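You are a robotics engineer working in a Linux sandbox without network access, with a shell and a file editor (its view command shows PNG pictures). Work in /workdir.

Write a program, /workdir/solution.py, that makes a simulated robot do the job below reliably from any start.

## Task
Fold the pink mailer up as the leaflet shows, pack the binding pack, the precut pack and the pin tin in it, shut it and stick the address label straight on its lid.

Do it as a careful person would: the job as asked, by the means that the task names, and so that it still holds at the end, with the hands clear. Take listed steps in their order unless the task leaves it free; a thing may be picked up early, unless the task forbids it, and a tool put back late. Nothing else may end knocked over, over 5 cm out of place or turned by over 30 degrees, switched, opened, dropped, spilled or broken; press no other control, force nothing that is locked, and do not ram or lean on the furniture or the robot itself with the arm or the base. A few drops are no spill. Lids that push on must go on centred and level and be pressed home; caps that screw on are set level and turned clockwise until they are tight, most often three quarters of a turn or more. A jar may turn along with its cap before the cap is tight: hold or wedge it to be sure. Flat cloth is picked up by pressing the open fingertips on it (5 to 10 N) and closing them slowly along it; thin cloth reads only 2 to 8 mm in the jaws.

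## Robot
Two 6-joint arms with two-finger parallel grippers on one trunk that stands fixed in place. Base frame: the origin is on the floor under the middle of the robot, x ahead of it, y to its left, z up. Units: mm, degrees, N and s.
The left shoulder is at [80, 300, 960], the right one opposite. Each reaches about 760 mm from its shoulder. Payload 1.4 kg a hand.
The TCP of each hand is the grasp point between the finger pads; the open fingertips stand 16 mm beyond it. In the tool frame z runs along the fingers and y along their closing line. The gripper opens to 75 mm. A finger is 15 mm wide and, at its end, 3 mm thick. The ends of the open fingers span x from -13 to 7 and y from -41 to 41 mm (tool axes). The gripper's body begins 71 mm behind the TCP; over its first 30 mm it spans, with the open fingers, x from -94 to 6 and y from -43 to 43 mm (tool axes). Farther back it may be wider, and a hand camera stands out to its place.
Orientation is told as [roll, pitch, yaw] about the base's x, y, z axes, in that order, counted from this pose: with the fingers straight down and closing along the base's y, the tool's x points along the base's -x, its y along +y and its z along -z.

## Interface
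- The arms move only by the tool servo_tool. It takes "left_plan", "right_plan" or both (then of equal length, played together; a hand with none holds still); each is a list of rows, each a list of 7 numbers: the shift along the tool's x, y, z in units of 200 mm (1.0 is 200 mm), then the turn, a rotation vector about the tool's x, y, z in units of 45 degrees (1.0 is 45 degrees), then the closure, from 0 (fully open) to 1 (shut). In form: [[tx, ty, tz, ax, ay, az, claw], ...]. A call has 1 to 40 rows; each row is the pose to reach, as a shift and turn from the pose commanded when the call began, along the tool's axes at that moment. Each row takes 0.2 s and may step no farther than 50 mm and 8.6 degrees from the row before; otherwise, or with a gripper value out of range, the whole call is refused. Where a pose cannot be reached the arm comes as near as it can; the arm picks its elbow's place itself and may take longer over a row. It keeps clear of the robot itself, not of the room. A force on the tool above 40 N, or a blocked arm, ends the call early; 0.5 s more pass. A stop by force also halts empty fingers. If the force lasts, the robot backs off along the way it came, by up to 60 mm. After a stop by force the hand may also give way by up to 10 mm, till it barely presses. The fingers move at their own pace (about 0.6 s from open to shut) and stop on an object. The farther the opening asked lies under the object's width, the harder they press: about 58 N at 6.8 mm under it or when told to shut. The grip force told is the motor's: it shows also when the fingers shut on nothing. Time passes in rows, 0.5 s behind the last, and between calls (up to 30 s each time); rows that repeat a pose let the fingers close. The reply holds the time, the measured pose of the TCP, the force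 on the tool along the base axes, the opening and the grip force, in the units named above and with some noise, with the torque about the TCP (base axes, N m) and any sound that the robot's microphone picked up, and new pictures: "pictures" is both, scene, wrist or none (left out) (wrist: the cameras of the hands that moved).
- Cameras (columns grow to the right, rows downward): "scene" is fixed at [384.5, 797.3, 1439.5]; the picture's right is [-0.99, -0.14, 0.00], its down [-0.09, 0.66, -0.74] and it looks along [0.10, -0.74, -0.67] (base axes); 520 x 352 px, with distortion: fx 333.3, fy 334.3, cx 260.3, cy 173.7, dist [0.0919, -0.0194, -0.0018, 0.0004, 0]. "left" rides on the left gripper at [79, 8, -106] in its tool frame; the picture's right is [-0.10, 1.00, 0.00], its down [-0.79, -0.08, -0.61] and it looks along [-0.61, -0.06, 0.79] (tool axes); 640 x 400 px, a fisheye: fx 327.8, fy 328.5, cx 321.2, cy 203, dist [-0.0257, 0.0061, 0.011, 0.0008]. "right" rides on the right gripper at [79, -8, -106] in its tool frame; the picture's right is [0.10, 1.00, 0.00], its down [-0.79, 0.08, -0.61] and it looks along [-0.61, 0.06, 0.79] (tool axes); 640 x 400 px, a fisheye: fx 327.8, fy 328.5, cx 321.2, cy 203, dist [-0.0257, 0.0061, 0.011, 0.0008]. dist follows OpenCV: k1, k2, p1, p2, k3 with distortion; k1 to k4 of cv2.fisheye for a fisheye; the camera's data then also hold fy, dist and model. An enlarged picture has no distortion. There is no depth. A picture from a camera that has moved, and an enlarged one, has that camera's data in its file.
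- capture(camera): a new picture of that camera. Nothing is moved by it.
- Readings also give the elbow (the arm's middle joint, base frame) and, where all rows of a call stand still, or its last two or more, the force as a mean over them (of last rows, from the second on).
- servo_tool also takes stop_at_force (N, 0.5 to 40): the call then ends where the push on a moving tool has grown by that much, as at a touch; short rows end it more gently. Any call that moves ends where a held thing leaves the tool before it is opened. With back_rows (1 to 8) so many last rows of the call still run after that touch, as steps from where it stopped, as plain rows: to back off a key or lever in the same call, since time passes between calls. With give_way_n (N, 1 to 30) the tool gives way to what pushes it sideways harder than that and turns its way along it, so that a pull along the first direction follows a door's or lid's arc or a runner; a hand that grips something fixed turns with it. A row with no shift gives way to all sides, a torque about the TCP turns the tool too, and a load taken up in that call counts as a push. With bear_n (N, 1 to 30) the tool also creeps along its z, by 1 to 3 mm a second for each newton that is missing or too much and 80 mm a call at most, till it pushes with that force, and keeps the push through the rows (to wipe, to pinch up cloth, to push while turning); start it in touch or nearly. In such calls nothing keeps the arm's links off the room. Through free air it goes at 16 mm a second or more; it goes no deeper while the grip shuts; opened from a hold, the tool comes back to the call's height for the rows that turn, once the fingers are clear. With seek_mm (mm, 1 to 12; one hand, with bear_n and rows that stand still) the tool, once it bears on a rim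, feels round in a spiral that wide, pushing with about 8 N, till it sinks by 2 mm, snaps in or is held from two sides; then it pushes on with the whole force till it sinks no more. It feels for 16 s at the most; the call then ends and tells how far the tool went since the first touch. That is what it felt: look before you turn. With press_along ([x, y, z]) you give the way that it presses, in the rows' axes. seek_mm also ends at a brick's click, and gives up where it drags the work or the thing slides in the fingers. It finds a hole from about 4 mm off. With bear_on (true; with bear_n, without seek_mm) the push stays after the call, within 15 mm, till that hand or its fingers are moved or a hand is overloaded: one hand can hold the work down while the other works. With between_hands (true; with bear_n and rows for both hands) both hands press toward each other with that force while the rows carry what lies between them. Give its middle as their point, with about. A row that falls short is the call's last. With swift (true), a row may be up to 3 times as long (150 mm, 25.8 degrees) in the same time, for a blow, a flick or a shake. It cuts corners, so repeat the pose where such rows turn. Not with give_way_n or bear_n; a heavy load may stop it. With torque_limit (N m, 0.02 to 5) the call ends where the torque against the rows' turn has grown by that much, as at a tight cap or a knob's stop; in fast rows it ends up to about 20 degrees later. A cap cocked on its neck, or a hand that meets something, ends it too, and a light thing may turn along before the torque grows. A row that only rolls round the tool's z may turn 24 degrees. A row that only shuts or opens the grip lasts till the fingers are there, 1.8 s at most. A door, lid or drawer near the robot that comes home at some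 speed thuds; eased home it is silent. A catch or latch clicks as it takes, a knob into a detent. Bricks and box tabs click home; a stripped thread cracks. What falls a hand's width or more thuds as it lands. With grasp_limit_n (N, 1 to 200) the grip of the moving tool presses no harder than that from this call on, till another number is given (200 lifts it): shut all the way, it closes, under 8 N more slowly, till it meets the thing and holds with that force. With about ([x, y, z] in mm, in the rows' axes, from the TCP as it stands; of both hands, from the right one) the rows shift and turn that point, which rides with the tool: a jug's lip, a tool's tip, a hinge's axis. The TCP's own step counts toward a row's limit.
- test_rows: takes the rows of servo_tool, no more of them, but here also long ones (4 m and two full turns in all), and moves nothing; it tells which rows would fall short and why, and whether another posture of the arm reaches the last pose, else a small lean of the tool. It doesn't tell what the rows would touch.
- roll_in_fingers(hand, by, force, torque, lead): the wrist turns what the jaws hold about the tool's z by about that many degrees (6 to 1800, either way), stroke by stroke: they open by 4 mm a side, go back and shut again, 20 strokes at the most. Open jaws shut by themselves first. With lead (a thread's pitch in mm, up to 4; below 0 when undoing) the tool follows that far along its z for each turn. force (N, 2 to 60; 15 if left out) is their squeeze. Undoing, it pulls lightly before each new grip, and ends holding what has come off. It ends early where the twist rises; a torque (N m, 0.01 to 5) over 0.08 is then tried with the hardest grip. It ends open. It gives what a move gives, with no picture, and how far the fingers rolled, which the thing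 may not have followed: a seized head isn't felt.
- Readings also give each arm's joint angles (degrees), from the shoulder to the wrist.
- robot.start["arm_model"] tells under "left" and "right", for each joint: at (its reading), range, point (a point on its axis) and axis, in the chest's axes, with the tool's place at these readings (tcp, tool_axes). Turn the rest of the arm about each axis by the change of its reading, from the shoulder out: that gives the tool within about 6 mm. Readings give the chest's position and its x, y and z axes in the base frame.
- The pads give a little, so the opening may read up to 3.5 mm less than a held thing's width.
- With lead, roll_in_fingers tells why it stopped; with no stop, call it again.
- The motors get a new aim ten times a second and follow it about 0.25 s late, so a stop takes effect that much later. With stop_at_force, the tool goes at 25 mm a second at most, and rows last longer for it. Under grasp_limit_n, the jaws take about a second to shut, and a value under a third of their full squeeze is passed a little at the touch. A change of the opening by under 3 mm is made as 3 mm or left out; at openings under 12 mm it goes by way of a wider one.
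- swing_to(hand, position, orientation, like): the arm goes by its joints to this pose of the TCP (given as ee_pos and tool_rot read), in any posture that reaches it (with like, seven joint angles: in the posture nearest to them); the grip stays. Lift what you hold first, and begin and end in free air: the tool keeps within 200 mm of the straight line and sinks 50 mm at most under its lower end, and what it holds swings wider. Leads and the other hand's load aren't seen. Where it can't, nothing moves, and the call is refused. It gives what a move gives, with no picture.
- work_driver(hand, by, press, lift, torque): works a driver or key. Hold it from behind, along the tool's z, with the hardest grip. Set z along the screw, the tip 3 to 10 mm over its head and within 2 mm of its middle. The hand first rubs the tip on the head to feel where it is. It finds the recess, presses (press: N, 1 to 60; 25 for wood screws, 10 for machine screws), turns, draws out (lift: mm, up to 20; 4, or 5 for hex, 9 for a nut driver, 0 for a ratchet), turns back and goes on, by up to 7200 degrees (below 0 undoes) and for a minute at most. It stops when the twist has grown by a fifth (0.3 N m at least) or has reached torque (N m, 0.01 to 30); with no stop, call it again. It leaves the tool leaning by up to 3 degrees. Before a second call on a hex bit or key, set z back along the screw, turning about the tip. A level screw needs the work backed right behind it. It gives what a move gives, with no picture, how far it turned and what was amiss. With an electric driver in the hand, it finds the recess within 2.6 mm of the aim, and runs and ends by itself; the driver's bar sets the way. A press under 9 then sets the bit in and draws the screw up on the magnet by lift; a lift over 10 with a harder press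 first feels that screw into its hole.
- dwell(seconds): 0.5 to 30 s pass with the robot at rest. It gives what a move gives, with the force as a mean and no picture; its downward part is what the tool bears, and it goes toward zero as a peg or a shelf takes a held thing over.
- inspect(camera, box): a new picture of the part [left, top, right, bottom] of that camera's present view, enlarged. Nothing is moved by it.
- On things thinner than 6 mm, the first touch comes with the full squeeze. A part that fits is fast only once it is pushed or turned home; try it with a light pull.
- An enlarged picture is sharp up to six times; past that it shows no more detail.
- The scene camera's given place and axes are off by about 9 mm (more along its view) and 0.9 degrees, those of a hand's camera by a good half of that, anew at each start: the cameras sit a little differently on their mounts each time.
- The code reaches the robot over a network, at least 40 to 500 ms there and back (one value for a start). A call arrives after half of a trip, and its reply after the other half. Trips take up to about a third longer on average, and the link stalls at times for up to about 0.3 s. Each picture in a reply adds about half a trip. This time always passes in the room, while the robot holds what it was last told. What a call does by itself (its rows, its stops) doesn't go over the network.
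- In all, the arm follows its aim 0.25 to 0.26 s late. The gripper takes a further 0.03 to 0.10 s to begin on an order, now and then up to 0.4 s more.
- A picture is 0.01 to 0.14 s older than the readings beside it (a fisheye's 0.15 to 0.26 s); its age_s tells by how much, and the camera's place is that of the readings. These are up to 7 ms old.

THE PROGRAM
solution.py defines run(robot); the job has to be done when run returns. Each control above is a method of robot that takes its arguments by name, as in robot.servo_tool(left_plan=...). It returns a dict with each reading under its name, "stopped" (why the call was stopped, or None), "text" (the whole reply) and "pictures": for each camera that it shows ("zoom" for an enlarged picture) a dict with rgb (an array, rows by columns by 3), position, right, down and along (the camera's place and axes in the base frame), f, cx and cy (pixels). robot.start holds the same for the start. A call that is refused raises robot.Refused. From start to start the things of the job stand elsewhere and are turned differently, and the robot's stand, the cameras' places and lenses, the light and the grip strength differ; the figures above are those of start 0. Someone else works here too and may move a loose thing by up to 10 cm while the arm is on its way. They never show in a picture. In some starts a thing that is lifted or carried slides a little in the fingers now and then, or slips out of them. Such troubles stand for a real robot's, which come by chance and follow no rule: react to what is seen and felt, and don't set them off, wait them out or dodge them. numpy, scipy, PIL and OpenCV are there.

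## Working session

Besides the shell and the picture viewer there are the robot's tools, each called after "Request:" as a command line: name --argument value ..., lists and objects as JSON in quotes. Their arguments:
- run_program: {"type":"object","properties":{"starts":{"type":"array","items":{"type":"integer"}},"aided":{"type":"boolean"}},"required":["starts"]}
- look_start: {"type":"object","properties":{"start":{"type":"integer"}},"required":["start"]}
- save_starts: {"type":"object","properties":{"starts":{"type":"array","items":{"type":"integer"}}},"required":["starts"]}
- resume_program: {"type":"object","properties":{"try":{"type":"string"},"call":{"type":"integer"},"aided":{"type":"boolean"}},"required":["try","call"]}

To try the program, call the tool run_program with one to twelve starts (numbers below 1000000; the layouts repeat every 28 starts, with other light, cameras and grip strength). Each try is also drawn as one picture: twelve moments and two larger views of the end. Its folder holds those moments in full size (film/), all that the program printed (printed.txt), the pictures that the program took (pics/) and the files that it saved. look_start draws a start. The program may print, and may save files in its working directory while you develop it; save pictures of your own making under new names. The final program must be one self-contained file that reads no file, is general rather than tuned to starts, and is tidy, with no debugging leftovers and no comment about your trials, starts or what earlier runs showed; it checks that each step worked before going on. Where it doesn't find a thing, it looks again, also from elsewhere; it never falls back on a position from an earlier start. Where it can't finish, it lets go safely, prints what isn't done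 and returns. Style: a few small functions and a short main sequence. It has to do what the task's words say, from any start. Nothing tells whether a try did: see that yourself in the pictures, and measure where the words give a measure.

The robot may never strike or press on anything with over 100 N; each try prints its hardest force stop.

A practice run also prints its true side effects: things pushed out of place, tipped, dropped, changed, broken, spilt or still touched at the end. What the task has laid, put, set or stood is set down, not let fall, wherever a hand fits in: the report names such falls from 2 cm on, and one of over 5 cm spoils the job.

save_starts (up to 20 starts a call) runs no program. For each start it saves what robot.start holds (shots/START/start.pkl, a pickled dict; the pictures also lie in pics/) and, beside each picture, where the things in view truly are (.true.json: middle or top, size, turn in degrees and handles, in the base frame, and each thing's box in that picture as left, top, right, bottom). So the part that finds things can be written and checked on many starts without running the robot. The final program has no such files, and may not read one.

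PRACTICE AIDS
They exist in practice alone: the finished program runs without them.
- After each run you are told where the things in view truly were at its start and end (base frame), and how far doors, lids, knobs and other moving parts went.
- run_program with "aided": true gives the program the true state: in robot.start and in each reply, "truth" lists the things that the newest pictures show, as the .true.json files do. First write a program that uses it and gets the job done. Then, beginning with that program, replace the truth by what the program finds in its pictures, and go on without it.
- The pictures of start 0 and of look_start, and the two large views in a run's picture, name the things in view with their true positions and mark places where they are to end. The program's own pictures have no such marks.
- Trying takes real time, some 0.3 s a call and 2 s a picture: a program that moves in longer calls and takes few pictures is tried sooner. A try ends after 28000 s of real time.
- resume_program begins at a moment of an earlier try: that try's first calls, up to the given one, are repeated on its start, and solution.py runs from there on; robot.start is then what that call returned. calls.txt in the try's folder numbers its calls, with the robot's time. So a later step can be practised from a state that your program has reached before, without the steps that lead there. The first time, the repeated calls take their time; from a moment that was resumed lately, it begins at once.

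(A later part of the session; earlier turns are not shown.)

```bash
cd /workdir && cat final/a_math.py final/b_arm.py final/c_mailer.py final/d_rig.py
```

```text
"""Folds a flat mailer into a box, packs it, shuts it and labels it.

Lengths are in mm, angles in degrees and forces in N. A pose is a 4 x 4 matrix. The mailer's own frame has its
origin under the middle of its floor, u to its right and v towards its lid.
"""
import contextlib
import functools
import itertools

import cv2
import numpy as np
from scipy.optimize import least_squares
from scipy.spatial import cKDTree
from scipy.spatial.transform import Rotation

TABLE = 740.0
FEEDER, LID = 75, 62  # the heights of the label's feeder and of the shut box
X, Y, UP = XYZ = np.eye(3)
EYE = np.eye(4)
DOWN = np.diag([-1.0, 1.0, -1.0])


class Failed(Exception):
    """A step did not work."""


# ---------------------------------------------------------------- poses

def vec(*a):
    return np.array(a, float)


def norm(v):
    return np.linalg.norm(v, axis=-1)


def unit(v):
    return np.asarray(v, float) / np.maximum(norm(v), 1e-9)[..., None]


def sin(deg):
    return np.sin(np.radians(deg))


def cos(deg):
    return np.cos(np.radians(deg))


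def heading(v):
    return np.degrees(np.arctan2(v[..., 1], v[..., 0]))


def wrapped(deg, period=360):
    return (deg + period / 2) % period - period / 2


def rot(axis, deg):
    x, y, z = axis
    K = np.array([[0, -z, y], [z, 0, -x], [-y, x, 0]])
    deg = np.asarray(deg, float)[..., None, None]
    return XYZ + sin(deg) * K + (1 - cos(deg)) * (K @ K)


def rotvec(R):
    return np.degrees(Rotation.from_matrix(R).as_rotvec())


def pose(p=(0, 0, 0), R=XYZ):
    p = np.asarray(p, float)
    T = np.zeros(np.broadcast_shapes(p.shape[:-1], R.shape[:-2]) + (4, 4))
    T[..., :3, :3], T[..., :3, 3], T[..., 3, 3] = R, p, 1
    return T


def nudge(x):
    """The pose that shifts by x[:3] and turns by the rotation vector x[3:]."""
    return pose(x[..., :3], Rotation.from_rotvec(np.radians(x[..., 3:6])).as_matrix())


def change(A, B):
    """The nudge that leads from pose A to pose B."""
    D = inv(A) @ B
    return np.concatenate([D[..., :3, 3], rotvec(D[..., :3, :3])], -1)


def inv(T):
    return np.linalg.inv(T)


def apply(T, p):
    p = np.asarray(p, float)
    if p.ndim == 1:
        return T[..., :3, :3] @ p + T[..., :3, 3]
    return p @ np.swapaxes(T[..., :3, :3], -1, -2) + T[..., None, :3, 3]


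def about(p, axis, deg):
    R = rot(axis, deg)
    return pose(p - R @ np.asarray(p, float), R)


def lying(x, y, yaw):
    """The pose of a thing on the table."""
    return pose(np.stack(np.broadcast_arrays(x, y, TABLE), -1), rot(UP, yaw))


def yaw_of(T):
    return heading(T[..., :2, 0])


def between(A, B, t, centre=(0, 0, 0)):
    """Part of the way from A to B, with the given point on a straight line."""
    C = pose(centre)
    return A @ C @ nudge(np.multiply.outer(t, change(A @ C, B @ C))) @ inv(C)


def lifted(T, height):
    return pose(np.multiply.outer(height, UP)) @ T


def backed(T, way):
    return T @ pose(np.multiply.outer(way, -UP))


def grid(*ranges):
    return np.stack(np.meshgrid(*ranges, indexing='ij'), -1).reshape(-1, len(ranges))


# ---------------------------------------------------------------- the arms' geometry

TIP = vec(1, 0, 18)
WRIST = vec(-44, 0, -166.3)
Q_LOW = vec(-148, -88, 2, -88, 2, -118)
Q_HIGH = vec(173, 118, 175, 88, 178, 118)
Q_MIDDLE = vec(35, 35, 90, 45, 90, 0)
STIFFNESS = vec(80, 80, 80, 15, 10, 10)
# Balls (centre, radius) that cover the hand, in the tool frame, and the arm's links, with all joints at zero.
HAND_BALLS = np.array([
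    (0, 0, 8, 9), (-20, 0, -30, 18), (-10, 30, -70, 15), (-10, -30, -70, 15), (-85, 32, -68, 14), (-85, -32, -68, 14),
    (-48, 25, -70, 18), (-48, -25, -70, 18), (-44, 0, -110, 29), (82, 0, -120, 22), (35, 0, -112, 12), (*WRIST, 33)])
LINK_BALLS = np.array([
    (-15, 0, 1543, 28), (-50, 0, 1543, 32), (-50, 0, 1518, 32), (20, 14, 1473, 36), (20, -14, 1473, 36),
    (32, 0, 1420, 30), (46, 0, 1362, 30), (63, 0, 1294, 32), (80, 0, 1224, 42), (80, 0, 1140, 36), (80, 0, 1060, 36)])
BALL_LINKS = [3, 3, 3, 3, 3, 2, 2, 2, 2, 1, 1]
RADII = np.r_[HAND_BALLS[:, 3], LINK_BALLS[:, 3]]


def axes(z, y):
    """The orientation with this z axis and its y axis nearest to y."""
    x = unit(np.cross(y, z))
    return np.column_stack([x, np.cross(unit(z), x), unit(z)])


def lean(towards, tilt, roll=0, rake=0):
    """Fingers that point down, tilted towards a heading, rolled about themselves and raked in their own plane."""
    return rot(UP, towards) @ rot(Y, -np.asarray(tilt)) @ rot(UP, roll) @ DOWN @ rot(Y, -np.asarray(rake))


def at(p, R, point=TIP):
    """The tool pose with orientation R that brings a point of the tool to p."""
    return pose(p - R @ point, R)


def finger(y):
    """The end of the finger whose pad lies at y in the tool frame."""
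    return TIP + y * Y


class Arm:
    """Kinematics of one arm; side is 1 for the left and -1 for the right."""

    def __init__(self, side):
        self.side, self.trunk = side, EYE
        self.mount = vec(0, 300 * side, 0)
        self.points = self.mount + [(60, 0, 919), (80, 0, 960), (80, 0, 1224), (20, 0, 1469), (20, 0, 1543), (20, 0, 1543)]
        self.axes = np.array([-side * UP, Y, Y, Y, -side * X, Y])
        self.tool = pose((64, 133.7 * side, 1543), rot(X, 90 * side))

    def links(self, q):
        turns = [about(p, a, q[..., k]) for k, (p, a) in enumerate(zip(self.points, self.axes))]
        return self.trunk @ np.stack(list(itertools.accumulate(turns, np.matmul)), -3)

    def forward(self, q):
        return self.links(q)[..., 5, :, :] @ self.tool

    def solve(self, T):
        """The joint angles for a tool pose, and their margin to the limits (below 0: out of reach)."""
        T = inv(self.trunk) @ T
        w = apply(T, WRIST) - self.mount - (60, 0, 960)
        turn = heading(w)
        R = rot(UP, -turn) @ T[..., :3, :3]
        pitch = heading(R[..., [2, 0], 2])
        out = np.hypot(w[..., 0], w[..., 1]) - 20 - 74 * sin(pitch)
        up = w[..., 2] - 74 * cos(pitch)
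        span, upper, fore, crook = np.hypot(out, up), 264.0, 252.24, 13.76
        bend = np.degrees(np.arccos(np.clip((span ** 2 - upper ** 2 - fore ** 2) / (2 * upper * fore), -1, 1)))
        shoulder = np.degrees(np.arctan2(out, up) - np.arctan2(fore * sin(bend), upper + fore * cos(bend)))
        swivel = np.degrees(np.arccos(np.clip(-self.side * R[..., 1, 2], -1, 1)))
        roll = self.side * heading((rot(Y, -pitch) @ R)[..., 0, :2])
        q = np.stack([-self.side * turn, shoulder, bend + crook, wrapped(pitch - shoulder - bend - crook), swivel, roll], -1)
        return q, np.minimum(self.margin(q), (upper + fore - 6 - span) / 2)

    def margin(self, q):
        return np.minimum(q - Q_LOW, Q_HIGH - q).min(-1)

    def balls(self, q):
        links = self.links(q)
        centres = np.c_[LINK_BALLS[:, :3] + self.mount, np.ones(len(LINK_BALLS))]
        arm = (links[..., BALL_LINKS, :3, :] @ centres[:, :, None])[..., 0]
        return np.concatenate([apply(links[..., 5, :, :] @ self.tool, HAND_BALLS[:, :3]), arm], -2)

    def jacobian(self, q, point):
        """How a point of the tool moves with each joint, in mm per radian."""
        links = self.links(q)
        axis = (links[:, :3, :3] @ self.axes[:, :, None])[..., 0]
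        origin = (links[:, :3, :3] @ self.points[:, :, None])[..., 0] + links[:, :3, 3]
        return np.cross(axis, apply(links[5] @ self.tool, point) - origin)

    def loaded(self, T, force, point=TIP):
        """The pose to aim at so that the soft arm, with its tool at T, pushes with this force."""
        q = self.solve(T)[0]
        return self.forward(q + np.degrees(self.jacobian(q, point) @ force / 1000 / STIFFNESS))

    def compliance(self, T, point):
        J = self.jacobian(self.solve(T)[0], point)
        return J.T @ (J / STIFFNESS[:, None]) / 1000


def stand_gap(shapes):
    """How far the arm stays from the robot's stand: a slab, with a post under each end."""
    x, y, z = np.moveaxis(shapes, -1, 0)
    return (np.hypot(np.maximum(x - 160, 0), np.maximum(z - 875, np.maximum(815 - z, 0) * (abs(y) < 320))) - RADII).min((-1, -2))


def arm_gap(a, b):
    return (norm(a[..., :, None, :] - b[..., None, :, :]) - RADII[:, None] - RADII).min((-1, -2, -3))


# ---------------------------------------------------------------- the mailer

def mirrored(half):
    return half + [(-u, v) for u, v in half[::-1] if u]


def cut_pattern():
    """name -> (parent, point on the crease, way the panel lies from it, outline), as the blank lies flat."""
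    panels = {
        'floor': (None, (0, 0), (0, 1), mirrored([(93.3, -58.5), (93.3, 58.5)])),
        'front': ('floor', (0, -58.5), (0, -1), mirrored([(0, -109.3), (7, -112.5), (10.2, -119.7), (90.6, -119.7), (91, -58.5)])),
        'back': ('floor', (0, 58.5), (0, 1), mirrored([(91, 58.5), (90.6, 120.5)])),
        'lid': ('back', (0, 120.5), (0, 1), mirrored([(85, 120.5), (85, 235.1)])),
        'tuck': ('lid', (0, 235.1), (0, 1), mirrored([(81, 235.1), (80.5, 273.6), (75.6, 283.6), (64.9, 291.2)]))}
    ear = [(91, 60.5), (139, 59.8), (144.8, 64.2), (144.7, 102.5), (120.3, 116.2), (91, 118.4)]
    wing = [(85, 121.5), (102.2, 127.3), (116.2, 138.5), (130.9, 157.3), (138.7, 172.6), (138.4, 211.2), (85, 230)]
    for side, s in (('left ', -1), ('right ', 1)):
        for name, parent, crease, outline in (
                ('outer', 'floor', 93.3, [(93.3, -59.2), (155.4, -59.2), (155.4, 59.2), (93.3, 59.2)]),
                ('top', side + 'outer', 155.4, [(155.4, -56.3), (160.1, -56.3), (160.1, 56.3), (155.4, 56.3)]),
                ('inner', side + 'top', 160.1, [(160.1, -56.1), (220, -53.2), (220, 53.2), (160.1, 56.1)]),
                ('front ear', 'front', 91, [(u, -v) for u, v in ear]),
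                ('back ear', 'back', 91, ear),
                ('wing', 'lid', 85, wing)):
            panels[side + name] = (parent, (s * crease, 0), (s, 0), [(s * u, v) for u, v in outline])
    return panels


def panel_map():
    """The index of the panel at each half millimetre of the blank, -1 beside it."""
    image = np.full((1200, 1200), -1, np.int16)
    for k, panel in enumerate(PANELS.values()):
        cv2.fillPoly(image, [np.int32(np.round(2 * np.array(panel[3]) + 600))], k)
    return image


def panel_at(p):
    cell = np.clip(np.round(2 * p[..., :2] + 600), 0, 1199).astype(int)
    return PANEL_MAP[cell[..., 1], cell[..., 0]]


def rim_points(spacing=5):
    """Points along all panels' edges: their panel, their place and the way out of the panel."""
    rows = []
    for k, panel in enumerate(PANELS.values()):
        corners = np.array(panel[3], float)
        turning = np.sign(cv2.contourArea(np.float32(corners), True))
        for a, b in zip(corners, np.roll(corners, -1, 0)):
            n = int(norm(b - a) / spacing)
            out = turning * unit((b - a)[::-1] * (1, -1))
            rows += [(k, *(a + (b - a) * (i + 0.5) / n), 1, *out, 0) for i in range(n)]
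    rows = np.array(rows)
    return rows[:, 0].astype(int), rows[:, 1:4], rows[:, 4:]


def folded(angles):
    """Where each panel's flat points go, in the mailer's frame, when the creases stand at these angles."""
    frames = {None: EYE}
    for name, (parent, point, (u, v), _) in PANELS.items():
        frames[name] = frames[parent] @ about((*point, 1), (v, -u, 0), angles.get(name, 0))
    return np.array([frames[name] for name in PANELS])


def placed(frames, panel, points):
    return np.einsum('nij,nj->ni', frames[panel, :3, :3], points) + frames[panel, :3, 3]


def panel_frame(name, angles):
    return folded(angles)[NAMES.index(name)]


def surface(angles):
    return placed(folded(angles), panel_at(SURFACE), SURFACE)


PANELS = cut_pattern()
NAMES = list(PANELS)
PANEL_MAP = panel_map()
RIM_PANEL, RIM, RIM_OUT = rim_points()
SURFACE = np.vstack([grid(np.arange(-216, 217, 12), np.arange(-114, 292, 12), [1]), (RIM - 1.5 * RIM_OUT)[::3]])
SURFACE = SURFACE[panel_at(SURFACE) >= 0]
HEART = vec(0, 55, 0)


class Crease:
    """A crease, in the mailer's frame; angles count from the flat flap towards the side it folds to."""

    def __init__(self, name, along, angles):
        parent, point, (u, v), _ = PANELS[name]
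        F = panel_frame(parent, angles)
        self.origin = apply(F, vec(*point, 1) + along * vec(abs(v), abs(u), 0))
        self.flat, self.normal = F[:3, :3] @ (u, v, 0), F[:3, 2]

    def way(self, angle):
        return self.flat * cos(angle) + self.normal * sin(angle)

    def point(self, out, up):
        return self.origin + self.flat * out + self.normal * up

    def arc(self, angle, radius, behind=0):
        return self.origin + self.way(angle) * radius - self.way(angle + 90) * behind


class Mailer:
    """What is known of the mailer: its pose, its creases' angles, and how far off these may be."""

    def __init__(self, M):
        self.M, self.angles, self.doubts = M, dict.fromkeys(NAMES[1:], 0.0), {}

    def expect(self, angles, doubt):
        self.angles, self.doubts = self.angles | angles, self.doubts | dict.fromkeys(angles, doubt)

    def points(self):
        return apply(self.M, surface(self.angles))


# ---------------------------------------------------------------- moving the hands

class Hand(Arm):
    """One arm with its gripper. Poses are true ones; its flaws tell how they differ from the motors' readings."""

    def __init__(self, rig, name, side):
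        super().__init__(side)
        self.rig, self.name = rig, name
        self.motors, self.flaws = Arm(side), np.zeros(18)
        self.aim, self.gap = self.reading(), self.opening()
        self.camera = inv(self.aim) @ camera_pose(rig.reply['pictures'][name])
        self.home = at((70, 540 * side, 955), lean(88 * side, 0))
        self.hold, self.grip, self.load = None, EYE, None

    @property
    def other(self):
        return self.rig.hand(-self.side)

    def reading(self):
        turn = Rotation.from_euler('xyz', self.rig.reply[self.name + '_tool_rot'], degrees=True)
        return pose(self.rig.reply[self.name + '_ee_pos'], turn.as_matrix() @ DOWN)

    def opening(self):
        return self.rig.reply[self.name + '_finger_gap']

    def joints(self, motor_pose=None):
        q = self.motors.solve(self.reading() if motor_pose is None else motor_pose)[0]
        return q + slack(q, self.flaws)

    def motor_joints(self, q):
        return q - slack(q - slack(q, self.flaws), self.flaws)

    def margin(self, q):
        return self.motors.margin(self.motor_joints(q))

    def shapes(self, q):
        """The arm's balls as they truly lie, and as the robot, which keeps clear of itself, believes them to."""
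        return np.stack([self.balls(q), self.motors.balls(self.motor_joints(q))], -3)

    def room(self, q, gap, things, load=0):
        """How far the arm and its load stay from the table and from a tree of points, and how far from the stand."""
        fingers = [(0, y, z) for y in (gap / 2 + 2, -gap / 2 - 2) for z in (10, -20)] + [(-45, 0, -35), (0, 0, 10)]
        shapes, radii = self.shapes(q), np.r_[RADII[1:], 7, 12, 7, 12, 20, load or -99]
        centres = np.concatenate([shapes[..., 0, 1:, :], apply(self.forward(q), fingers)], -2)
        away = np.minimum(things.query(centres, distance_upper_bound=150)[0], 150)
        return (centres[..., 2] - TABLE - radii).min(-1), (away - radii).min(-1), stand_gap(shapes)

    def pose(self):
        return self.forward(self.joints())

    def target(self):
        return self.forward(self.joints(self.aim))

    def motor_pose(self, T):
        q, margin = self.solve(T)
        if margin < -4:
            raise Failed(f'the {self.name} hand cannot reach its work')
        return self.motors.forward(self.motor_joints(q))

    def move(self, *stops, **options):
        return self.rig.move({self: stops}, **options)

    def set_gap(self, gap, hold=2, **options):
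        return self.move((self.target(), gap), hold=hold, **options)

    def pinch(self, force):
        """Shuts the fingers where they are; returns the thickness of what they hold."""
        self.set_gap(0, hold=6, grasp_limit_n=force)
        return self.opening()

    def settle(self):
        """Tells the robot the aimed pose outright, so that small steps do not add up to an error."""
        turn = Rotation.from_matrix(self.aim[:3, :3] @ DOWN).as_euler('xyz', degrees=True)
        try:
            self.rig.call('swing_to', hand=self.name, position=self.aim[:3, 3].tolist(), orientation=turn.tolist())
        except self.rig.robot.Refused:
            pass

    def steer(self, stops, frame=EYE, push=None, limit=4, within=99, point=TIP, **options):
        """Follows stops (pose, gap, directions); the push along the directions grows until the tool keeps up."""
        push = np.zeros(len(stops[0][2])) if push is None else push
        for T, gap, ways in stops:
            for _ in range(4):
                F = frame() if callable(frame) else frame
                D = np.asarray(ways) @ F[:3, :3].T
                self.move((self.loaded(F @ T, push @ D, point), gap), **options)
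                lag = D @ (apply(F @ T, point) - apply(self.pose(), point))
                push = push + 0.7 * np.linalg.solve(D @ self.compliance(F @ T, point) @ D.T, lag)
                push *= min(1, limit / (norm(push) + 1e-9))
                if norm(lag) < within:
                    break
        return push

    def reach(self, T, within=2, **options):
        self.steer([(T, self.gap, XYZ)], limit=3, within=within, hold=1, **options)

    def travel(self, T, gap=None, load=0):
        """Goes through free air to T, round whatever is in the way; load is the radius of what the hand carries."""
        gap = self.gap if gap is None else gap
        postures = find_route(self, self.joints(self.aim), self.solve(T)[0], max(gap, self.gap), load)
        self.move(*[(P, gap) for P in self.forward(postures[1:-1])], (T, gap), step=45, careful=load > 0)
        self.settle()

    def rests(self):
        return norm(change(self.target(), self.home)) < 30

    def rest(self):
        if not self.rests():
            self.travel(self.home)


def slack(q, flaws):
    return flaws[:6] + flaws[12:] * np.radians(q - Q_MIDDLE)


class Rig:
    """The robot, and what it knows of its workplace."""

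    def __init__(self, robot):
        self.robot, self.reply, self.heard = robot, robot.start, ''
        self.hands = self.left, self.right = Hand(self, 'left', 1), Hand(self, 'right', -1)
        self.scene = View(robot.start['pictures']['scene'])
        self.scene_flaws, self.trunk_flaws = np.zeros(6), np.zeros(3)
        self.tints, self.sightings = {}, []
        self.box = self.bench = None
        self.packs, self.places = new_packs(), {}

    def hand(self, side):
        return self.left if side > 0 else self.right

    def loose_packs(self):
        return [pack for pack in self.packs if pack.T is not None]

    def things(self, *but):
        """A tree of points on all that stands in the hands' way."""
        known = [self.box, self.bench, *self.loose_packs()]
        points = np.vstack([(0, 0, 0)] + [thing.points() for thing in known if thing and thing not in but])
        return cKDTree(points[abs(points[:, 2] - TABLE) > 5])

    def call(self, tool, **arguments):
        reply = getattr(self.robot, tool)(**arguments)
        if 'left_ee_pos' in reply:
            self.reply = reply
        self.heard += reply.get('heard') or ''
        return reply

    def rest(self):
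        for hand in self.hands:
            hand.rest()

    def wait(self, seconds):
        self.call('dwell', seconds=seconds)

    def move(self, paths, step=25, hold=0, careful=False, **options):
        """Moves hands together along their stops, each a pose or (pose, gap); careful: a lost hold is a failure."""
        ends = {}
        for hand, stops in paths.items():
            stops = [s if isinstance(s, tuple) else (s, hand.gap) for s in stops]
            ends[hand] = [(hand.motor_pose(T), gap) for T, gap in stops]
        rows = in_rows(ends, step, hold)
        for _ in range(40):
            count = self.play({hand: r[:40] for hand, r in rows.items()}, options)
            lost = self.reply['stopped']
            if lost:
                kept = {hand: [(hand.aim, hand.gap)] * len(next(iter(rows.values()))) for hand in self.hands}
                for hand in self.hands:
                    hand.aim = hand.reading()
                if careful or 'held thing' not in lost:
                    raise Failed(lost)
                rows = in_rows({hand: r[count - 1:] for hand, r in (kept | rows).items()}, 45, 0)
            else:
                rows = {hand: r[count:] for hand, r in rows.items()}
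            if not all(rows.values()):
                return

    def play(self, rows, options):
        """Plays up to 40 rows; returns how many were begun."""
        plans = {}
        for hand, stops in rows.items():
            steps = change(hand.aim, np.array([T for T, _ in stops])) / (200, 200, 200, 45, 45, 45)
            plans[hand.name + '_plan'] = np.c_[steps, [np.clip(1 - gap / 75, 0, 1) for _, gap in stops]].tolist()
            hand.aim, hand.gap = stops[-1]
        reply = self.call('servo_tool', **plans, **options)
        for hand in rows:
            if any(key.startswith(hand.name + ' hand out of reach') for key in reply):
                hand.aim = hand.reading()
                raise Failed(f'the {hand.name} hand fell short of its way')
        words = (reply['stopped'] or '').split()
        return int(words[words.index('row') + 1].rstrip(':')) if 'row' in words else len(stops)


def in_rows(ends, step, hold):
    """Cuts the hands' stops into rows that are short enough for the robot."""
    starts = {hand: [(hand.aim, hand.gap)] + stops[:-1] for hand, stops in ends.items()}
    legs = {hand: change(*(np.array([T for T, _ in stops]) for stops in (starts[hand], ends[hand]))) for hand in ends}
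    turn = 8.4 if step > 40 else 7
    counts = np.max([np.maximum(norm(d[:, :3]) / step, norm(d[:, 3:]) / turn) for d in legs.values()], 0).astype(int) + 1
    rows = {hand: [(T @ nudge(d * i / n), gap + (last - gap) * i / n)
                   for (T, gap), (_, last), d, n in zip(starts[hand], ends[hand], legs[hand], counts) for i in range(1, n + 1)]
            for hand in ends}
    return {hand: r + r[-1:] * hold for hand, r in rows.items()}


def find_route(hand, first, last, gap, load):
    """Postures that lead from one to another, clear of the table, what is on it, the stand and the other arm."""
    things, other = hand.rig.things(), hand.other.shapes(hand.other.joints())

    def judge(vias):
        ends = [first, *np.clip(vias, Q_LOW + 8, Q_HIGH - 8).reshape(-1, 6), last]
        q = np.vstack([first] + [np.linspace(a, b, int(abs(b - a).max() / 3.5) + 2)[1:] for a, b in zip(ends, ends[1:])])
        room, tool = np.min([*hand.room(q, gap, things, load), arm_gap(hand.shapes(q), other)], 0), hand.forward(q)
        wanted = np.minimum(*(room[k] + 0.2 * norm(tool[:, :3, 3] - tool[k, :3, 3]) for k in (0, -1)))
        return (room - np.minimum(wanted, 25)).min(), q

    drawn, chance = vec(0, -22, 8, 10, 0, 0), np.random.default_rng(0)
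    plain = [np.empty((0, 6)), [first + drawn, last + drawn], [first + drawn], [last + drawn]]
    wider = ([q + k * drawn + chance.normal(0, 5 * k, 6) * (1, 0.6, 1.5, 2, 2, 2) for q in (first, last)]
             for k in np.linspace(0.5, 3, 150))
    best = (-np.inf, None)
    for vias in itertools.chain(plain, wider):
        best = max(best, judge(np.array(vias)), key=lambda route: route[0])
        if best[0] > -4:
            break
    return best[1]
```

```bash
cd /workdir && cat final/e_view.py final/f_see.py final/dev.py
```

```text
# ---------------------------------------------------------------- pictures

def camera_pose(picture):
    u, _, vt = np.linalg.svd(np.column_stack([picture['right'], picture['down'], picture['along']]))
    return pose(picture['position'], u @ vt)


class View:
    """A picture with its lens; T is the camera's pose."""

    def __init__(self, picture):
        self.rgb, self.T = picture['rgb'], camera_pose(picture)
        self.focus = vec(picture['f'], picture.get('fy') or picture['f'])
        self.centre = vec(picture['cx'], picture['cy'])
        self.fisheye = picture.get('model') == 'fisheye'
        self.lens = picture.get('dist', np.zeros(5))

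    def project(self, points):
        p = (points - self.T[:3, 3]) @ self.T[:3, :3]
        k = self.lens
        if self.fisheye:
            angle = np.arctan2(norm(p[..., :2]), p[..., 2])
            xy = unit(p[..., :2]) * (angle * np.polyval([*k[3::-1], 1], np.minimum(angle ** 2, 1.8)))[..., None]
        else:
            xy = p[..., :2] / np.maximum(p[..., 2:], 1)
            r2 = np.minimum((xy ** 2).sum(-1, keepdims=True), 2)
            xy = xy * (np.polyval([k[4], k[1], k[0], 1], r2) + 2 * xy @ [[k[3]], [k[2]]]) + r2 * (k[3], k[2])
        return np.float32(xy * self.focus + self.centre)

    def sample(self, image, pixels, outside=0):
        """The image's values at these pixels (an array of rows of them)."""
        return cv2.remap(image, pixels, None, cv2.INTER_LINEAR, borderValue=outside)

    def develop(self, tint, hands):
        """Takes the colour cast out, and marks what is pink, what the arms leave clear and what is not dark either."""
        self.colour = cv2.GaussianBlur(np.float32(self.rgb / tint), (0, 0), 0.7)
        self.light = self.colour.mean(2)
        self.red, self.blue = ((self.colour[..., k] - self.colour[..., 1]) / (self.light + 20) for k in (0, 2))
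        self.pink = np.min([self.red + self.blue, 4 * self.blue + 0.25, 2.5 * self.red], 0)
        self.bright = np.percentile(self.light, 80)
        self.clear = np.ones(self.light.shape, np.float32)
        for hand in hands:
            self.hide(hand.balls(hand.joints())[-8:], RADII[-8:])
        self.open = self.clear * cv2.erode(np.float32(self.light > 0.4 * self.bright), np.ones((3, 3)))
        return self

    def hide(self, balls, radii):
        away = norm(balls - self.T[:3, 3])
        ahead = (balls - self.T[:3, 3]) @ self.T[:3, 2] > np.maximum(0.3 * away, 2 * radii)
        pixels, sizes = np.int32(self.project(balls)).tolist(), self.focus[0] * (2.4 * radii + 8) / away
        for k in np.flatnonzero(ahead[1:] & ahead[:-1]):
            cv2.line(self.clear, pixels[k], pixels[k + 1], 0, int(sizes[k:k + 2].max()))

    def plan(self, image, points):
        """The image's values at a grid of points; 0 where they are not in view."""
        return self.sample(image, self.project(points))


def tint_of(rgb):
    """The colour cast of a picture, from its bright and nearly grey parts."""
    pixels = cv2.blur(np.float32(rgb), (3, 3))[::4, ::4].reshape(-1, 3) + 4
    red, _, blue = np.log(pixels / pixels[:, 1:2]).T
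    grey = (pixels[:, 1] > 90) & (pixels.max(1) < 250) & (red + blue < 0.1) & (abs(red - 0.1) < 0.2) & (blue > -0.4)
    if grey.sum() < 50:
        return vec(1.1, 1, 0.9)
    return np.exp([np.median(red[grey]), 0, np.percentile(blue[grey], 65)])


def photograph(rig, camera, reply):
    """The reply's picture, from where the camera truly is."""
    view = View(next(iter(reply['pictures'].values())))
    if camera == 'scene':
        view.T = rig.scene.T @ nudge(rig.scene_flaws) @ inv(rig.scene.T) @ view.T
    else:
        hand = getattr(rig, camera)
        view.T = hand.pose() @ hand.camera @ nudge(hand.flaws[6:12])
    return view.develop(rig.tints.setdefault(camera, tint_of(view.rgb)), rig.hands)


def hand_view(hand):
    hand.move(hand.target(), hold=2)
    return photograph(hand.rig, hand.name, hand.rig.call('capture', camera=hand.name))


def scene_view(rig, points=None):
    """The scene camera's picture, enlarged about these points if any are given."""
    if points is None:
        return photograph(rig, 'scene', rig.call('capture', camera='scene'))
    pixels, size = rig.scene.project(points), rig.scene.rgb.shape[1::-1]
    low, high = np.clip(pixels.min(0) - 20, 0, np.subtract(size, 60)), np.clip(pixels.max(0) + 20, 60, size)
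    return photograph(rig, 'scene', rig.call('inspect', camera='scene', box=np.int32([*low, *high]).tolist()))


# ---------------------------------------------------------------- seeing the mailer

PINK = 0.12
VIEW_SPREAD = np.repeat([1.2, 0.3], 3)
LYING_SPREAD = (10, 10, 0.7, 1, 1, 5)


def search(views, images, points, weights, places, yaws):
    """The pose on the table at which the images' values at the points, weighted, add up highest, and that sum."""
    best = (-np.inf, None)
    for yaw in yaws:
        poses = lying(*places.T, yaw)
        scores = sum(v.sample(image, v.project(apply(poses, points))) for v, image in zip(views, images)) @ weights
        best = max(best, (scores.max(), poses[scores.argmax()]), key=lambda found: found[0])
    return best[::-1]


def search_near(views, images, points, weights, M, span, turn, count=7):
    steps = np.linspace(-1, 1, count)
    return search(views, images, points, weights, M[:2, 3] + span * grid(steps, steps), yaw_of(M) + turn * steps)


def search_mailer(views, angles, M, span, turn):
    """Roughly where the mailer is, if it is within a span and a turn of M."""
    images = [(np.float32(v.pink > PINK) - 0.6) * v.open for v in views]
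    points = surface(angles)[::7]
    weights = np.ones(len(points))
    places = M[:2, 3] + grid(*[np.linspace(-span, span, 7 + span // 15)] * 2)
    M = search(views, images, points, weights, places, yaw_of(M) + np.linspace(-turn, turn, 3 + turn // 4))[0]
    return search_near(views, images, points, weights, M, 20, 8, 9)[0]


def first_hits(frames, eye, rays):
    """The nearest panel that each ray meets (-1: none), and how far away."""
    back = inv(frames)
    origin, way = apply(back, eye)[:, None], unit(rays) @ np.swapaxes(back[:, :3, :3], 1, 2)
    far = (1 - origin[..., 2]) / (way[..., 2] + 1e-12)
    far[(far < 0) | (panel_at(origin + far[..., None] * way) != np.arange(len(frames))[:, None])] = np.inf
    return np.where(np.isfinite(far.min(0)), far.argmin(0), -1), far.min(0)


class Edges:
    """The mailer's edges that a view should show, and where it does show them, within a reach in mm."""

    def __init__(self, view, frames, panels, reach):
        self.eye = view.T[:3, 3]
        self.predict(view, frames, np.flatnonzero(np.isin(RIM_PANEL, panels)), reach < 7)
        self.found, self.planes = np.zeros(0, bool), np.zeros((0, 3))
        if len(self.index):
            self.match(view, reach)

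    def predict(self, view, frames, index, with_inner):
        panel = RIM_PANEL[index]
        points, normal = placed(frames, panel, RIM[index]), frames[panel, :3, 2]
        out = placed(frames, panel, (RIM + RIM_OUT)[index]) - points
        rays = points - self.eye
        across = np.cross(unit(rays), np.cross(normal, out))
        facing = (unit(across) * out).sum(1)
        length, across = norm(across), unit(across) * np.sign(facing)[:, None]
        beyond, far = first_hits(frames, self.eye, rays + 2.5 * across)
        marked = (abs((frames[beyond, :3, 2] * normal).sum(1)) < 0.9) | (abs(far - norm(rays)) > 15)
        shown = (first_hits(frames, self.eye, rays - 1.5 * out)[0] == panel) & (abs(facing) > 0.1)
        shown &= (beyond < 0) | (marked & with_inner)
        shown &= (view.sample(view.open, view.project(points)[None])[0] > 0.9) & (unit(rays) @ view.T[:3, 2] > 0.3)
        self.index, self.points, self.across, self.outer = index[shown], points[shown], across[shown], beyond[shown] < 0
        self.pixel = norm(rays[shown]) / view.focus[0]
        self.weight = length[shown] * np.where(self.outer, 1, 0.4)

    def match(self, view, reach):
        n = int(reach / np.median(self.pixel)) + 1
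        offsets = np.arange(-n - 3, n + 4) * self.pixel[:, None]
        pixels = view.project(self.points[:, None] + offsets[..., None] * self.across[:, None])
        colour, pink, seen = (view.sample(image, pixels) for image in (view.colour, view.pink, view.open))
        contrast = norm(colour[:, 2:] - colour[:, :-2]) / (colour[:, 1:-1].mean(2) + 20)
        before, here, after = contrast[:, 1:-3], contrast[:, 2:-2], contrast[:, 3:-1]
        fits = (pink[:, :-6] > PINK) & ((pink[:, 6:] < PINK) == self.outer[:, None]) & (seen[:, :-6] * seen[:, 6:] > 0.9)
        fits &= (here > 0.07) & (here >= before) & (here > after)
        best = np.arange(len(fits)), (fits * np.minimum(here, 0.3) * (1 - 0.6 * abs(np.linspace(-1, 1, 2 * n + 1)))).argmax(1)
        shift = 0.5 * (after - before)[best] / np.maximum((2 * here - before - after)[best], 1e-6)
        self.found = fits[best]
        self.offset = offsets[:, 3:-3][best] + np.clip(shift, -0.5, 0.5) * self.pixel
        rays = self.points - self.eye
        self.planes = self.across - unit(rays) * (self.offset / norm(rays))[:, None]

    def misses(self, frames):
        """How far the found edges lie from those of these frames."""
        index = self.index[self.found]
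        return ((placed(frames, RIM_PANEL[index], RIM[index]) - self.eye) * self.planes[self.found]).sum(1)

    def score(self):
        return self.weight @ (self.found - 0.4)


class Estimate:
    """The mailer's pose and angles that fit the views best, given a guess and how far off it may be."""

    def __init__(self, views, M, angles, spread, doubts, reach=12, suspects=()):
        self.views, self.guess, self.names = views, (M, angles), list(doubts)
        self.spread = np.r_[spread, list(doubts.values()), np.tile(VIEW_SPREAD, len(views) * (len(views) > 1))]
        self.x = np.zeros(len(self.spread))
        unsure = [name for name in NAMES if doubts.get(name, 0) > 6]
        for near in (reach, reach / 1.5, reach / 2.5):
            self.refine(panels_without(unsure), near)
        for k, name in enumerate(unsure):
            self.scan(name, panels_without(unsure[k + 1:]))
        for name in suspects:
            self.scan(name, panels_without([]))
        for near in (5, 3.5, 2.5, 2):
            self.refine(panels_without([]), near)
        self.M, self.angles = self.state(self.x)
        self.doubts = dict(zip(self.names, np.sqrt(np.diag(self.covariance))[6:]))
        found = np.concatenate([e.found[e.outer] for e in self.edges])
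        self.seen, self.agreement = found.sum(), found.sum() / (len(found) + 1e-9)

    def state(self, x):
        M, angles = self.guess
        return M @ nudge(x[:6]), angles | {name: angles[name] + d for name, d in zip(self.names, x[6:])}

    def frames(self, x):
        """The panels' poses for each view; each of several views may be a little off."""
        M, angles = self.state(x)
        shifts = x[6 + len(self.names):].reshape(-1, 6)
        return M @ (nudge(shifts) if len(shifts) else EYE[None])[:, None] @ folded(angles)

    def scan(self, name, panels):
        """Tries one crease at all angles, and takes the best as the guess."""
        k, (M, angles) = 6 + self.names.index(name), self.guess
        moved = np.setdiff1d(panels, panels_without([name]))
        step = 220 / np.ptp(RIM[np.isin(RIM_PANEL, moved)] @ (*PANELS[name][2], 0)).clip(40)

        def score(turn):
            frames = self.frames(np.where(np.arange(len(self.x)) == k, turn, self.x))
            odds = 4 * np.log1p((turn / self.spread[k]) ** 2)
            return sum(Edges(v, own, moved, 2.5).score() for v, own in zip(self.views, frames)) - odds

        turn = max(np.arange(-70 if name == 'lid' or 'ear' in name else -10, 135, step) - angles[name], key=score)
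        self.guess, self.x[k] = (M, angles | {name: angles[name] + turn}), 0

    def refine(self, panels, reach):
        self.edges = [Edges(v, frames, panels, reach) for v, frames in zip(self.views, self.frames(self.x))]
        noise = np.concatenate([np.hypot(e.pixel, 0.8)[e.found] for e in self.edges])
        weight = np.concatenate([e.weight[e.found] for e in self.edges]) / noise ** 2
        tries = map(self.frames, self.x + 0.01 * np.eye(len(self.x) + 1, len(self.x), -1))
        misses = np.array([np.concatenate(list(map(Edges.misses, self.edges, frames))) for frames in tries])
        J, step = (misses[1:] - misses[0]) / 0.01, 0 * self.x
        for _ in range(6):
            trust = weight / (1 + ((misses[0] + step @ J) / np.maximum(reach / 4, 0.7 * noise)) ** 2)
            self.covariance = inv(J * trust @ J.T + np.diag(self.spread ** -2))
            step = -self.covariance @ (J * trust @ misses[0] + self.x / self.spread ** 2)
        self.x = self.x + step


def panels_without(names):
    """The panels that hang on none of these creases."""
    kept = [None]
    for name, panel in PANELS.items():
        if name not in names and panel[0] in kept:
            kept.append(name)
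    return [NAMES.index(name) for name in kept[1:]]


def look(rig, *hands):
    """Brings what is known of the lying mailer up to date; returns the views taken for it."""
    box = rig.box
    doubts = {name: 1.5 for name, angle in box.angles.items() if abs(angle) > 5} | box.doubts
    views = [scene_view(rig, box.points())] + [hand_view(hand) for hand in hands]
    seen = Estimate(views, box.M, box.angles, LYING_SPREAD, doubts)
    if seen.agreement < 0.7 or seen.seen < 40:
        views += [scene_view(rig)] + [hand_view(hand) for hand in rig.hands if hand not in hands and not hand.rests()]
        if seen.agreement < 0.55 or seen.seen < 40:
            views += [view for hand in rig.hands if hand.rests() for view in glances(hand, 1)]
        guesses = box.M, search_mailer(views, box.angles, box.M, 120, 36)
        seen = max((Estimate(views, M, box.angles, LYING_SPREAD, doubts) for M in guesses), key=lambda e: e.seen)
    if seen.agreement < 0.8:
        anew = Estimate(views, lying(*seen.M[:2, 3], yaw_of(seen.M)), seen.angles, LYING_SPREAD,
                        dict.fromkeys(box.angles, 3), suspects=NAMES[1:])
        seen = anew if anew.seen > 1.1 * seen.seen and anew.agreement > seen.agreement + 0.08 else seen
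    if seen.agreement < 0.45 or seen.seen < 30:
        raise Failed('the mailer does not look as it should')
    M = lying(*seen.M[:2, 3], yaw_of(seen.M))
    for hand in rig.hands:
        if hand.hold:
            hand.grip = inv(M) @ box.M @ hand.grip
    box.M, box.angles = M, seen.angles
    box.doubts = {name: doubt for name, doubt in seen.doubts.items() if doubt > 1.5}
    note_look(rig, seen)
    return views

# ======== development harness (not part of the final program) ========
import resource, sys, builtins, pickle, glob, time, traceback, os, json
np.set_printoptions(precision=1, suppress=True, linewidth=220)
LOGF = None
def say(*a):
    global LOGF
    LOGF = LOGF or open('out.txt', 'w')
    builtins.print(*a, file=LOGF, flush=True)

TNAMES = {'front wall': 'front', 'back wall': 'back', 'tuck flap': 'tuck', 'lid': 'lid'}
for s_ in ('left', 'right'):
    TNAMES.update({s_ + ' outer wall': s_ + ' outer', s_ + ' wall top': s_ + ' top', s_ + ' inner wall': s_ + ' inner', s_ + ' front ear': s_ + ' front ear', s_ + ' back ear': s_ + ' back ear', s_ + ' lid wing': s_ + ' wing'})

class Dev:
    n = 0; truth = {}; fresh = {}; log = []; rig = None; looks = []

_call = Rig.call
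def dev_call(self, tool, **kw):
    Dev.n += 1; Dev.rig = self
    if Dev.n > 1500: raise RuntimeError('too many calls')
    r = _call(self, tool, **kw)
    for t in r.get('truth') or []:
        k = t['name'].replace('pink mailer ', ''); Dev.truth[k] = t; Dev.fresh[k] = Dev.n
    odd = {k: r[k] for k in r if r[k] is not None and (k in ('heard', 'stopped') or 'out of reach' in k or 'leant' in k)}
    if odd: say(f'   [{Dev.n}] ***', str(odd)[:200])
    Dev.log.append((Dev.n, tool, {k: v for k, v in kw.items() if 'plan' not in k}, {k: v for k, v in r.items() if k not in ('pictures', 'text')}, {h.name: (h.aim.copy(), h.gap) for h in self.hands}))
    return r
Rig.call = dev_call

_photograph = photograph
def photograph(rig, camera, reply):
    v = _photograph(rig, camera, reply)
    v.note = dict(n=Dev.n, camera=camera, T=v.T.copy(), tint=rig.tints[camera], hands=[(h.joints(), h.opening()) for h in rig.hands])
    return v

def true_box():
    m = Dev.truth.get('pink mailer')
    if not m: return None, {}
    return lying(*m['centre'][:2], m['yaw']), {TNAMES[k]: t['now'] for k, t in Dev.truth.items() if k in TNAMES}

def off(M, T): return vec(*(M[:2, 3] - T[:2, 3]), wrapped(yaw_of(M) - yaw_of(T)))

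def print(*a): say(f'   [{Dev.n}] !!!', *a)
def short(k): return ''.join(w[0] for w in k.split()) if ' ' in k else k
def report(rig, tag=''):
    M, A = true_box(); m = Dev.truth['pink mailer']
    say(f'[{Dev.n}] {tag} true', np.int32([*m['centre'], m['yaw'], m['tilt']]), 'off', off(rig.box.M, M), ' '.join(f'{short(k)}={v:.0f}' + (f'({rig.box.angles[k]:.0f})' if abs(rig.box.angles[k] - v) > 3 else '') for k, v in A.items() if abs(v - rig.box.angles[k]) > 3 or abs(v) > 2.5 and (abs(v - 90) > 3.5 or k.split()[-1] in ('wing', 'tuck', 'lid'))))
def peek(rig, tag=''):
    scene_view(rig, rig.box.points()); report(rig, 'peek ' + tag)
_look = look
def look(rig, *a, **k):
    try:
        return _look(rig, *a, **k)
    except Failed:
        report(rig, 'LOOK FAILED'); raise
def note_look(rig, seen): report(rig, f'look {seen.seen}/{seen.agreement:.2f}')

def note_peak(rig):
    import inspect; peek(rig, inspect.stack()[1].function)
def note_label(rig, L=None, score=0):
    if L is None: hand_view(rig.left)
    t = Dev.truth['address label']; M = true_box()[0]
    say(f'[{Dev.n}] label', t['centre'], t['yaw'], 'tilt', t['tilt'], 'in box', apply(inv(M), t['centre']), wrapped(t['yaw'] - yaw_of(M)).round(1), *([] if L is None else ['off', off(L, lying(*t['centre'][:2], t['yaw'])), f'{score:.2f}']), 'gap', rig.right.opening())
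def true_pose():
    M, A = true_box(); F = folded(A); names = [k for k in TNAMES if Dev.fresh.get(k, -9) >= Dev.n - 3 and 'wing' not in k and 'ear' not in k]
    def middle(k): o = np.array(PANELS[k][3]); return vec(*(o.min(0) + o.max(0)) / 2, 1)
    P = np.array([(0, 0, 1)] + [apply(F[NAMES.index(TNAMES[k])], middle(TNAMES[k])) for k in names]); Q = np.array([Dev.truth[k]['centre'] for k in ['pink mailer'] + names])
    return M @ nudge(least_squares(lambda x: (apply(M @ nudge(x), P) - Q).ravel(), np.zeros(6)).x)
def note_tip(rig, guess, seen):
    if seen is None:
        hand_view(rig.left); scene_view(rig); return report(rig, f'hang {change(guess, true_pose())}')
    T = true_pose()
    report(rig, f'tip {seen.seen}/{seen.agreement:.2f} seen {change(guess, seen.M)} true {change(guess, T)} front z {apply(seen.M, FRONT.point(61, 0))[2] - TABLE:.0f} ({apply(T, FRONT.point(61, 0))[2] - TABLE:.0f})')

class Pickler(pickle.Pickler):
    def persistent_id(self, o):
        if o is Dev.rig.robot: return 'robot'
        if isinstance(o, (type, type(say))) and globals().get(o.__name__) is o and o.__module__ == say.__module__: return o.__name__
class Unpickler(pickle.Unpickler):
    def persistent_load(self, k): return self.robot if k == 'robot' else globals()[k]

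def checkpoint(rig, k):
    rig.reply = {a: b for a, b in rig.reply.items() if a != 'pictures'}
    with open(f'state{Dev.n}.pkl', 'wb') as f: Pickler(f).dump((rig, k, Dev.n, Dev.truth, Dev.fresh))
    with open('states.txt', 'a') as f: builtins.print(Dev.n, *signature(rig.reply), file=f)

def signature(r): return np.r_[r['time_s'], r['left_ee_pos'], r['right_ee_pos']]
def state_for(start):
    found = [(round(norm(row[1:] - signature(start)) / 3), -int(f.split('/')[-2][:3]), f.replace('states.txt', f'state{int(row[0])}.pkl'))
             for f in glob.glob('/workdir/runs/*/states.txt') for row in np.loadtxt(f, ndmin=2)]
    say('resumed', min(found)); return min(found)[2]

def run(robot):
    t0 = time.process_time(); first = 0
    if robot.start['time_s'] > 5:
        f = state_for(robot.start); u = Unpickler(open(f, 'rb')); u.robot = robot
        rig, first, Dev.n, Dev.truth, Dev.fresh = u.load()
        if int(f.split('/')[-2][:3]) <= 68 and first > 2: first += 2
        upgrade(rig); patch(rig)
    else:
        rig = Rig(robot)
    Dev.rig = rig
    for t in robot.start.get('truth') or []: Dev.truth[t['name'].replace('pink mailer ', '')] = t
    try:
        for k, (name, *step) in enumerate(job(rig)):
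            if k < first: continue
            attempt(rig, *step, tries=TRIES)
            say(f'== {k} {name} done: call {Dev.n} t={rig.reply["time_s"]:.0f} cpu={time.process_time() - t0:.0f} mem={resource.getrusage(0).ru_maxrss // 1024}')
            checkpoint(rig, k + 1)
            if k == UNTIL: break
        else: let_go(rig); peek(rig, 'END')
    except Exception as e:
        say(f'== FAILED in {name} at call {Dev.n}:', repr(e), [f'{f.name}:{f.lineno}' for f in traceback.extract_tb(e.__traceback__)][1:])
    finally:
        pickle.dump((Dev.log, Dev.looks), open('log.pkl', 'wb'))

RESUME = UNTIL = None
def patch(rig): pass
def upgrade(rig):
    for h in rig.hands: h.home = at((70, 540 * h.side, 955), lean(88 * h.side, 0))
_put = put
def put(hand, pack, grasp, T, height):
    _put(hand, pack, grasp, T, height)
    hand_view(hand); t = Dev.truth[pack.name]
    say(f'[{Dev.n}] put', pack.name, hand.name, np.int32([*T[:2, 3], yaw_of(T)]), 'true', t['centre'], t['tilt'], 'in box', apply(inv(true_box()[0]), t['centre']))
_plan = plan
def plan(rig):
    _plan(rig); say(rig.bench.edge, rig.bench.end, [(k, np.int32([*M[:2,3],yaw_of(M)]).tolist(), round(float(STAGES[k].ease(rig,M)),1)) for k,M in rig.places.items()])
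TRIES = 3
def print(*a):
    e = sys.exc_info()[1]
    say(f'   [{Dev.n}] !!!', *a, [f'{f.name}:{f.lineno}' for f in traceback.extract_tb(e.__traceback__)][1:] if e else '')
_drag_to_edge = drag_to_edge
```

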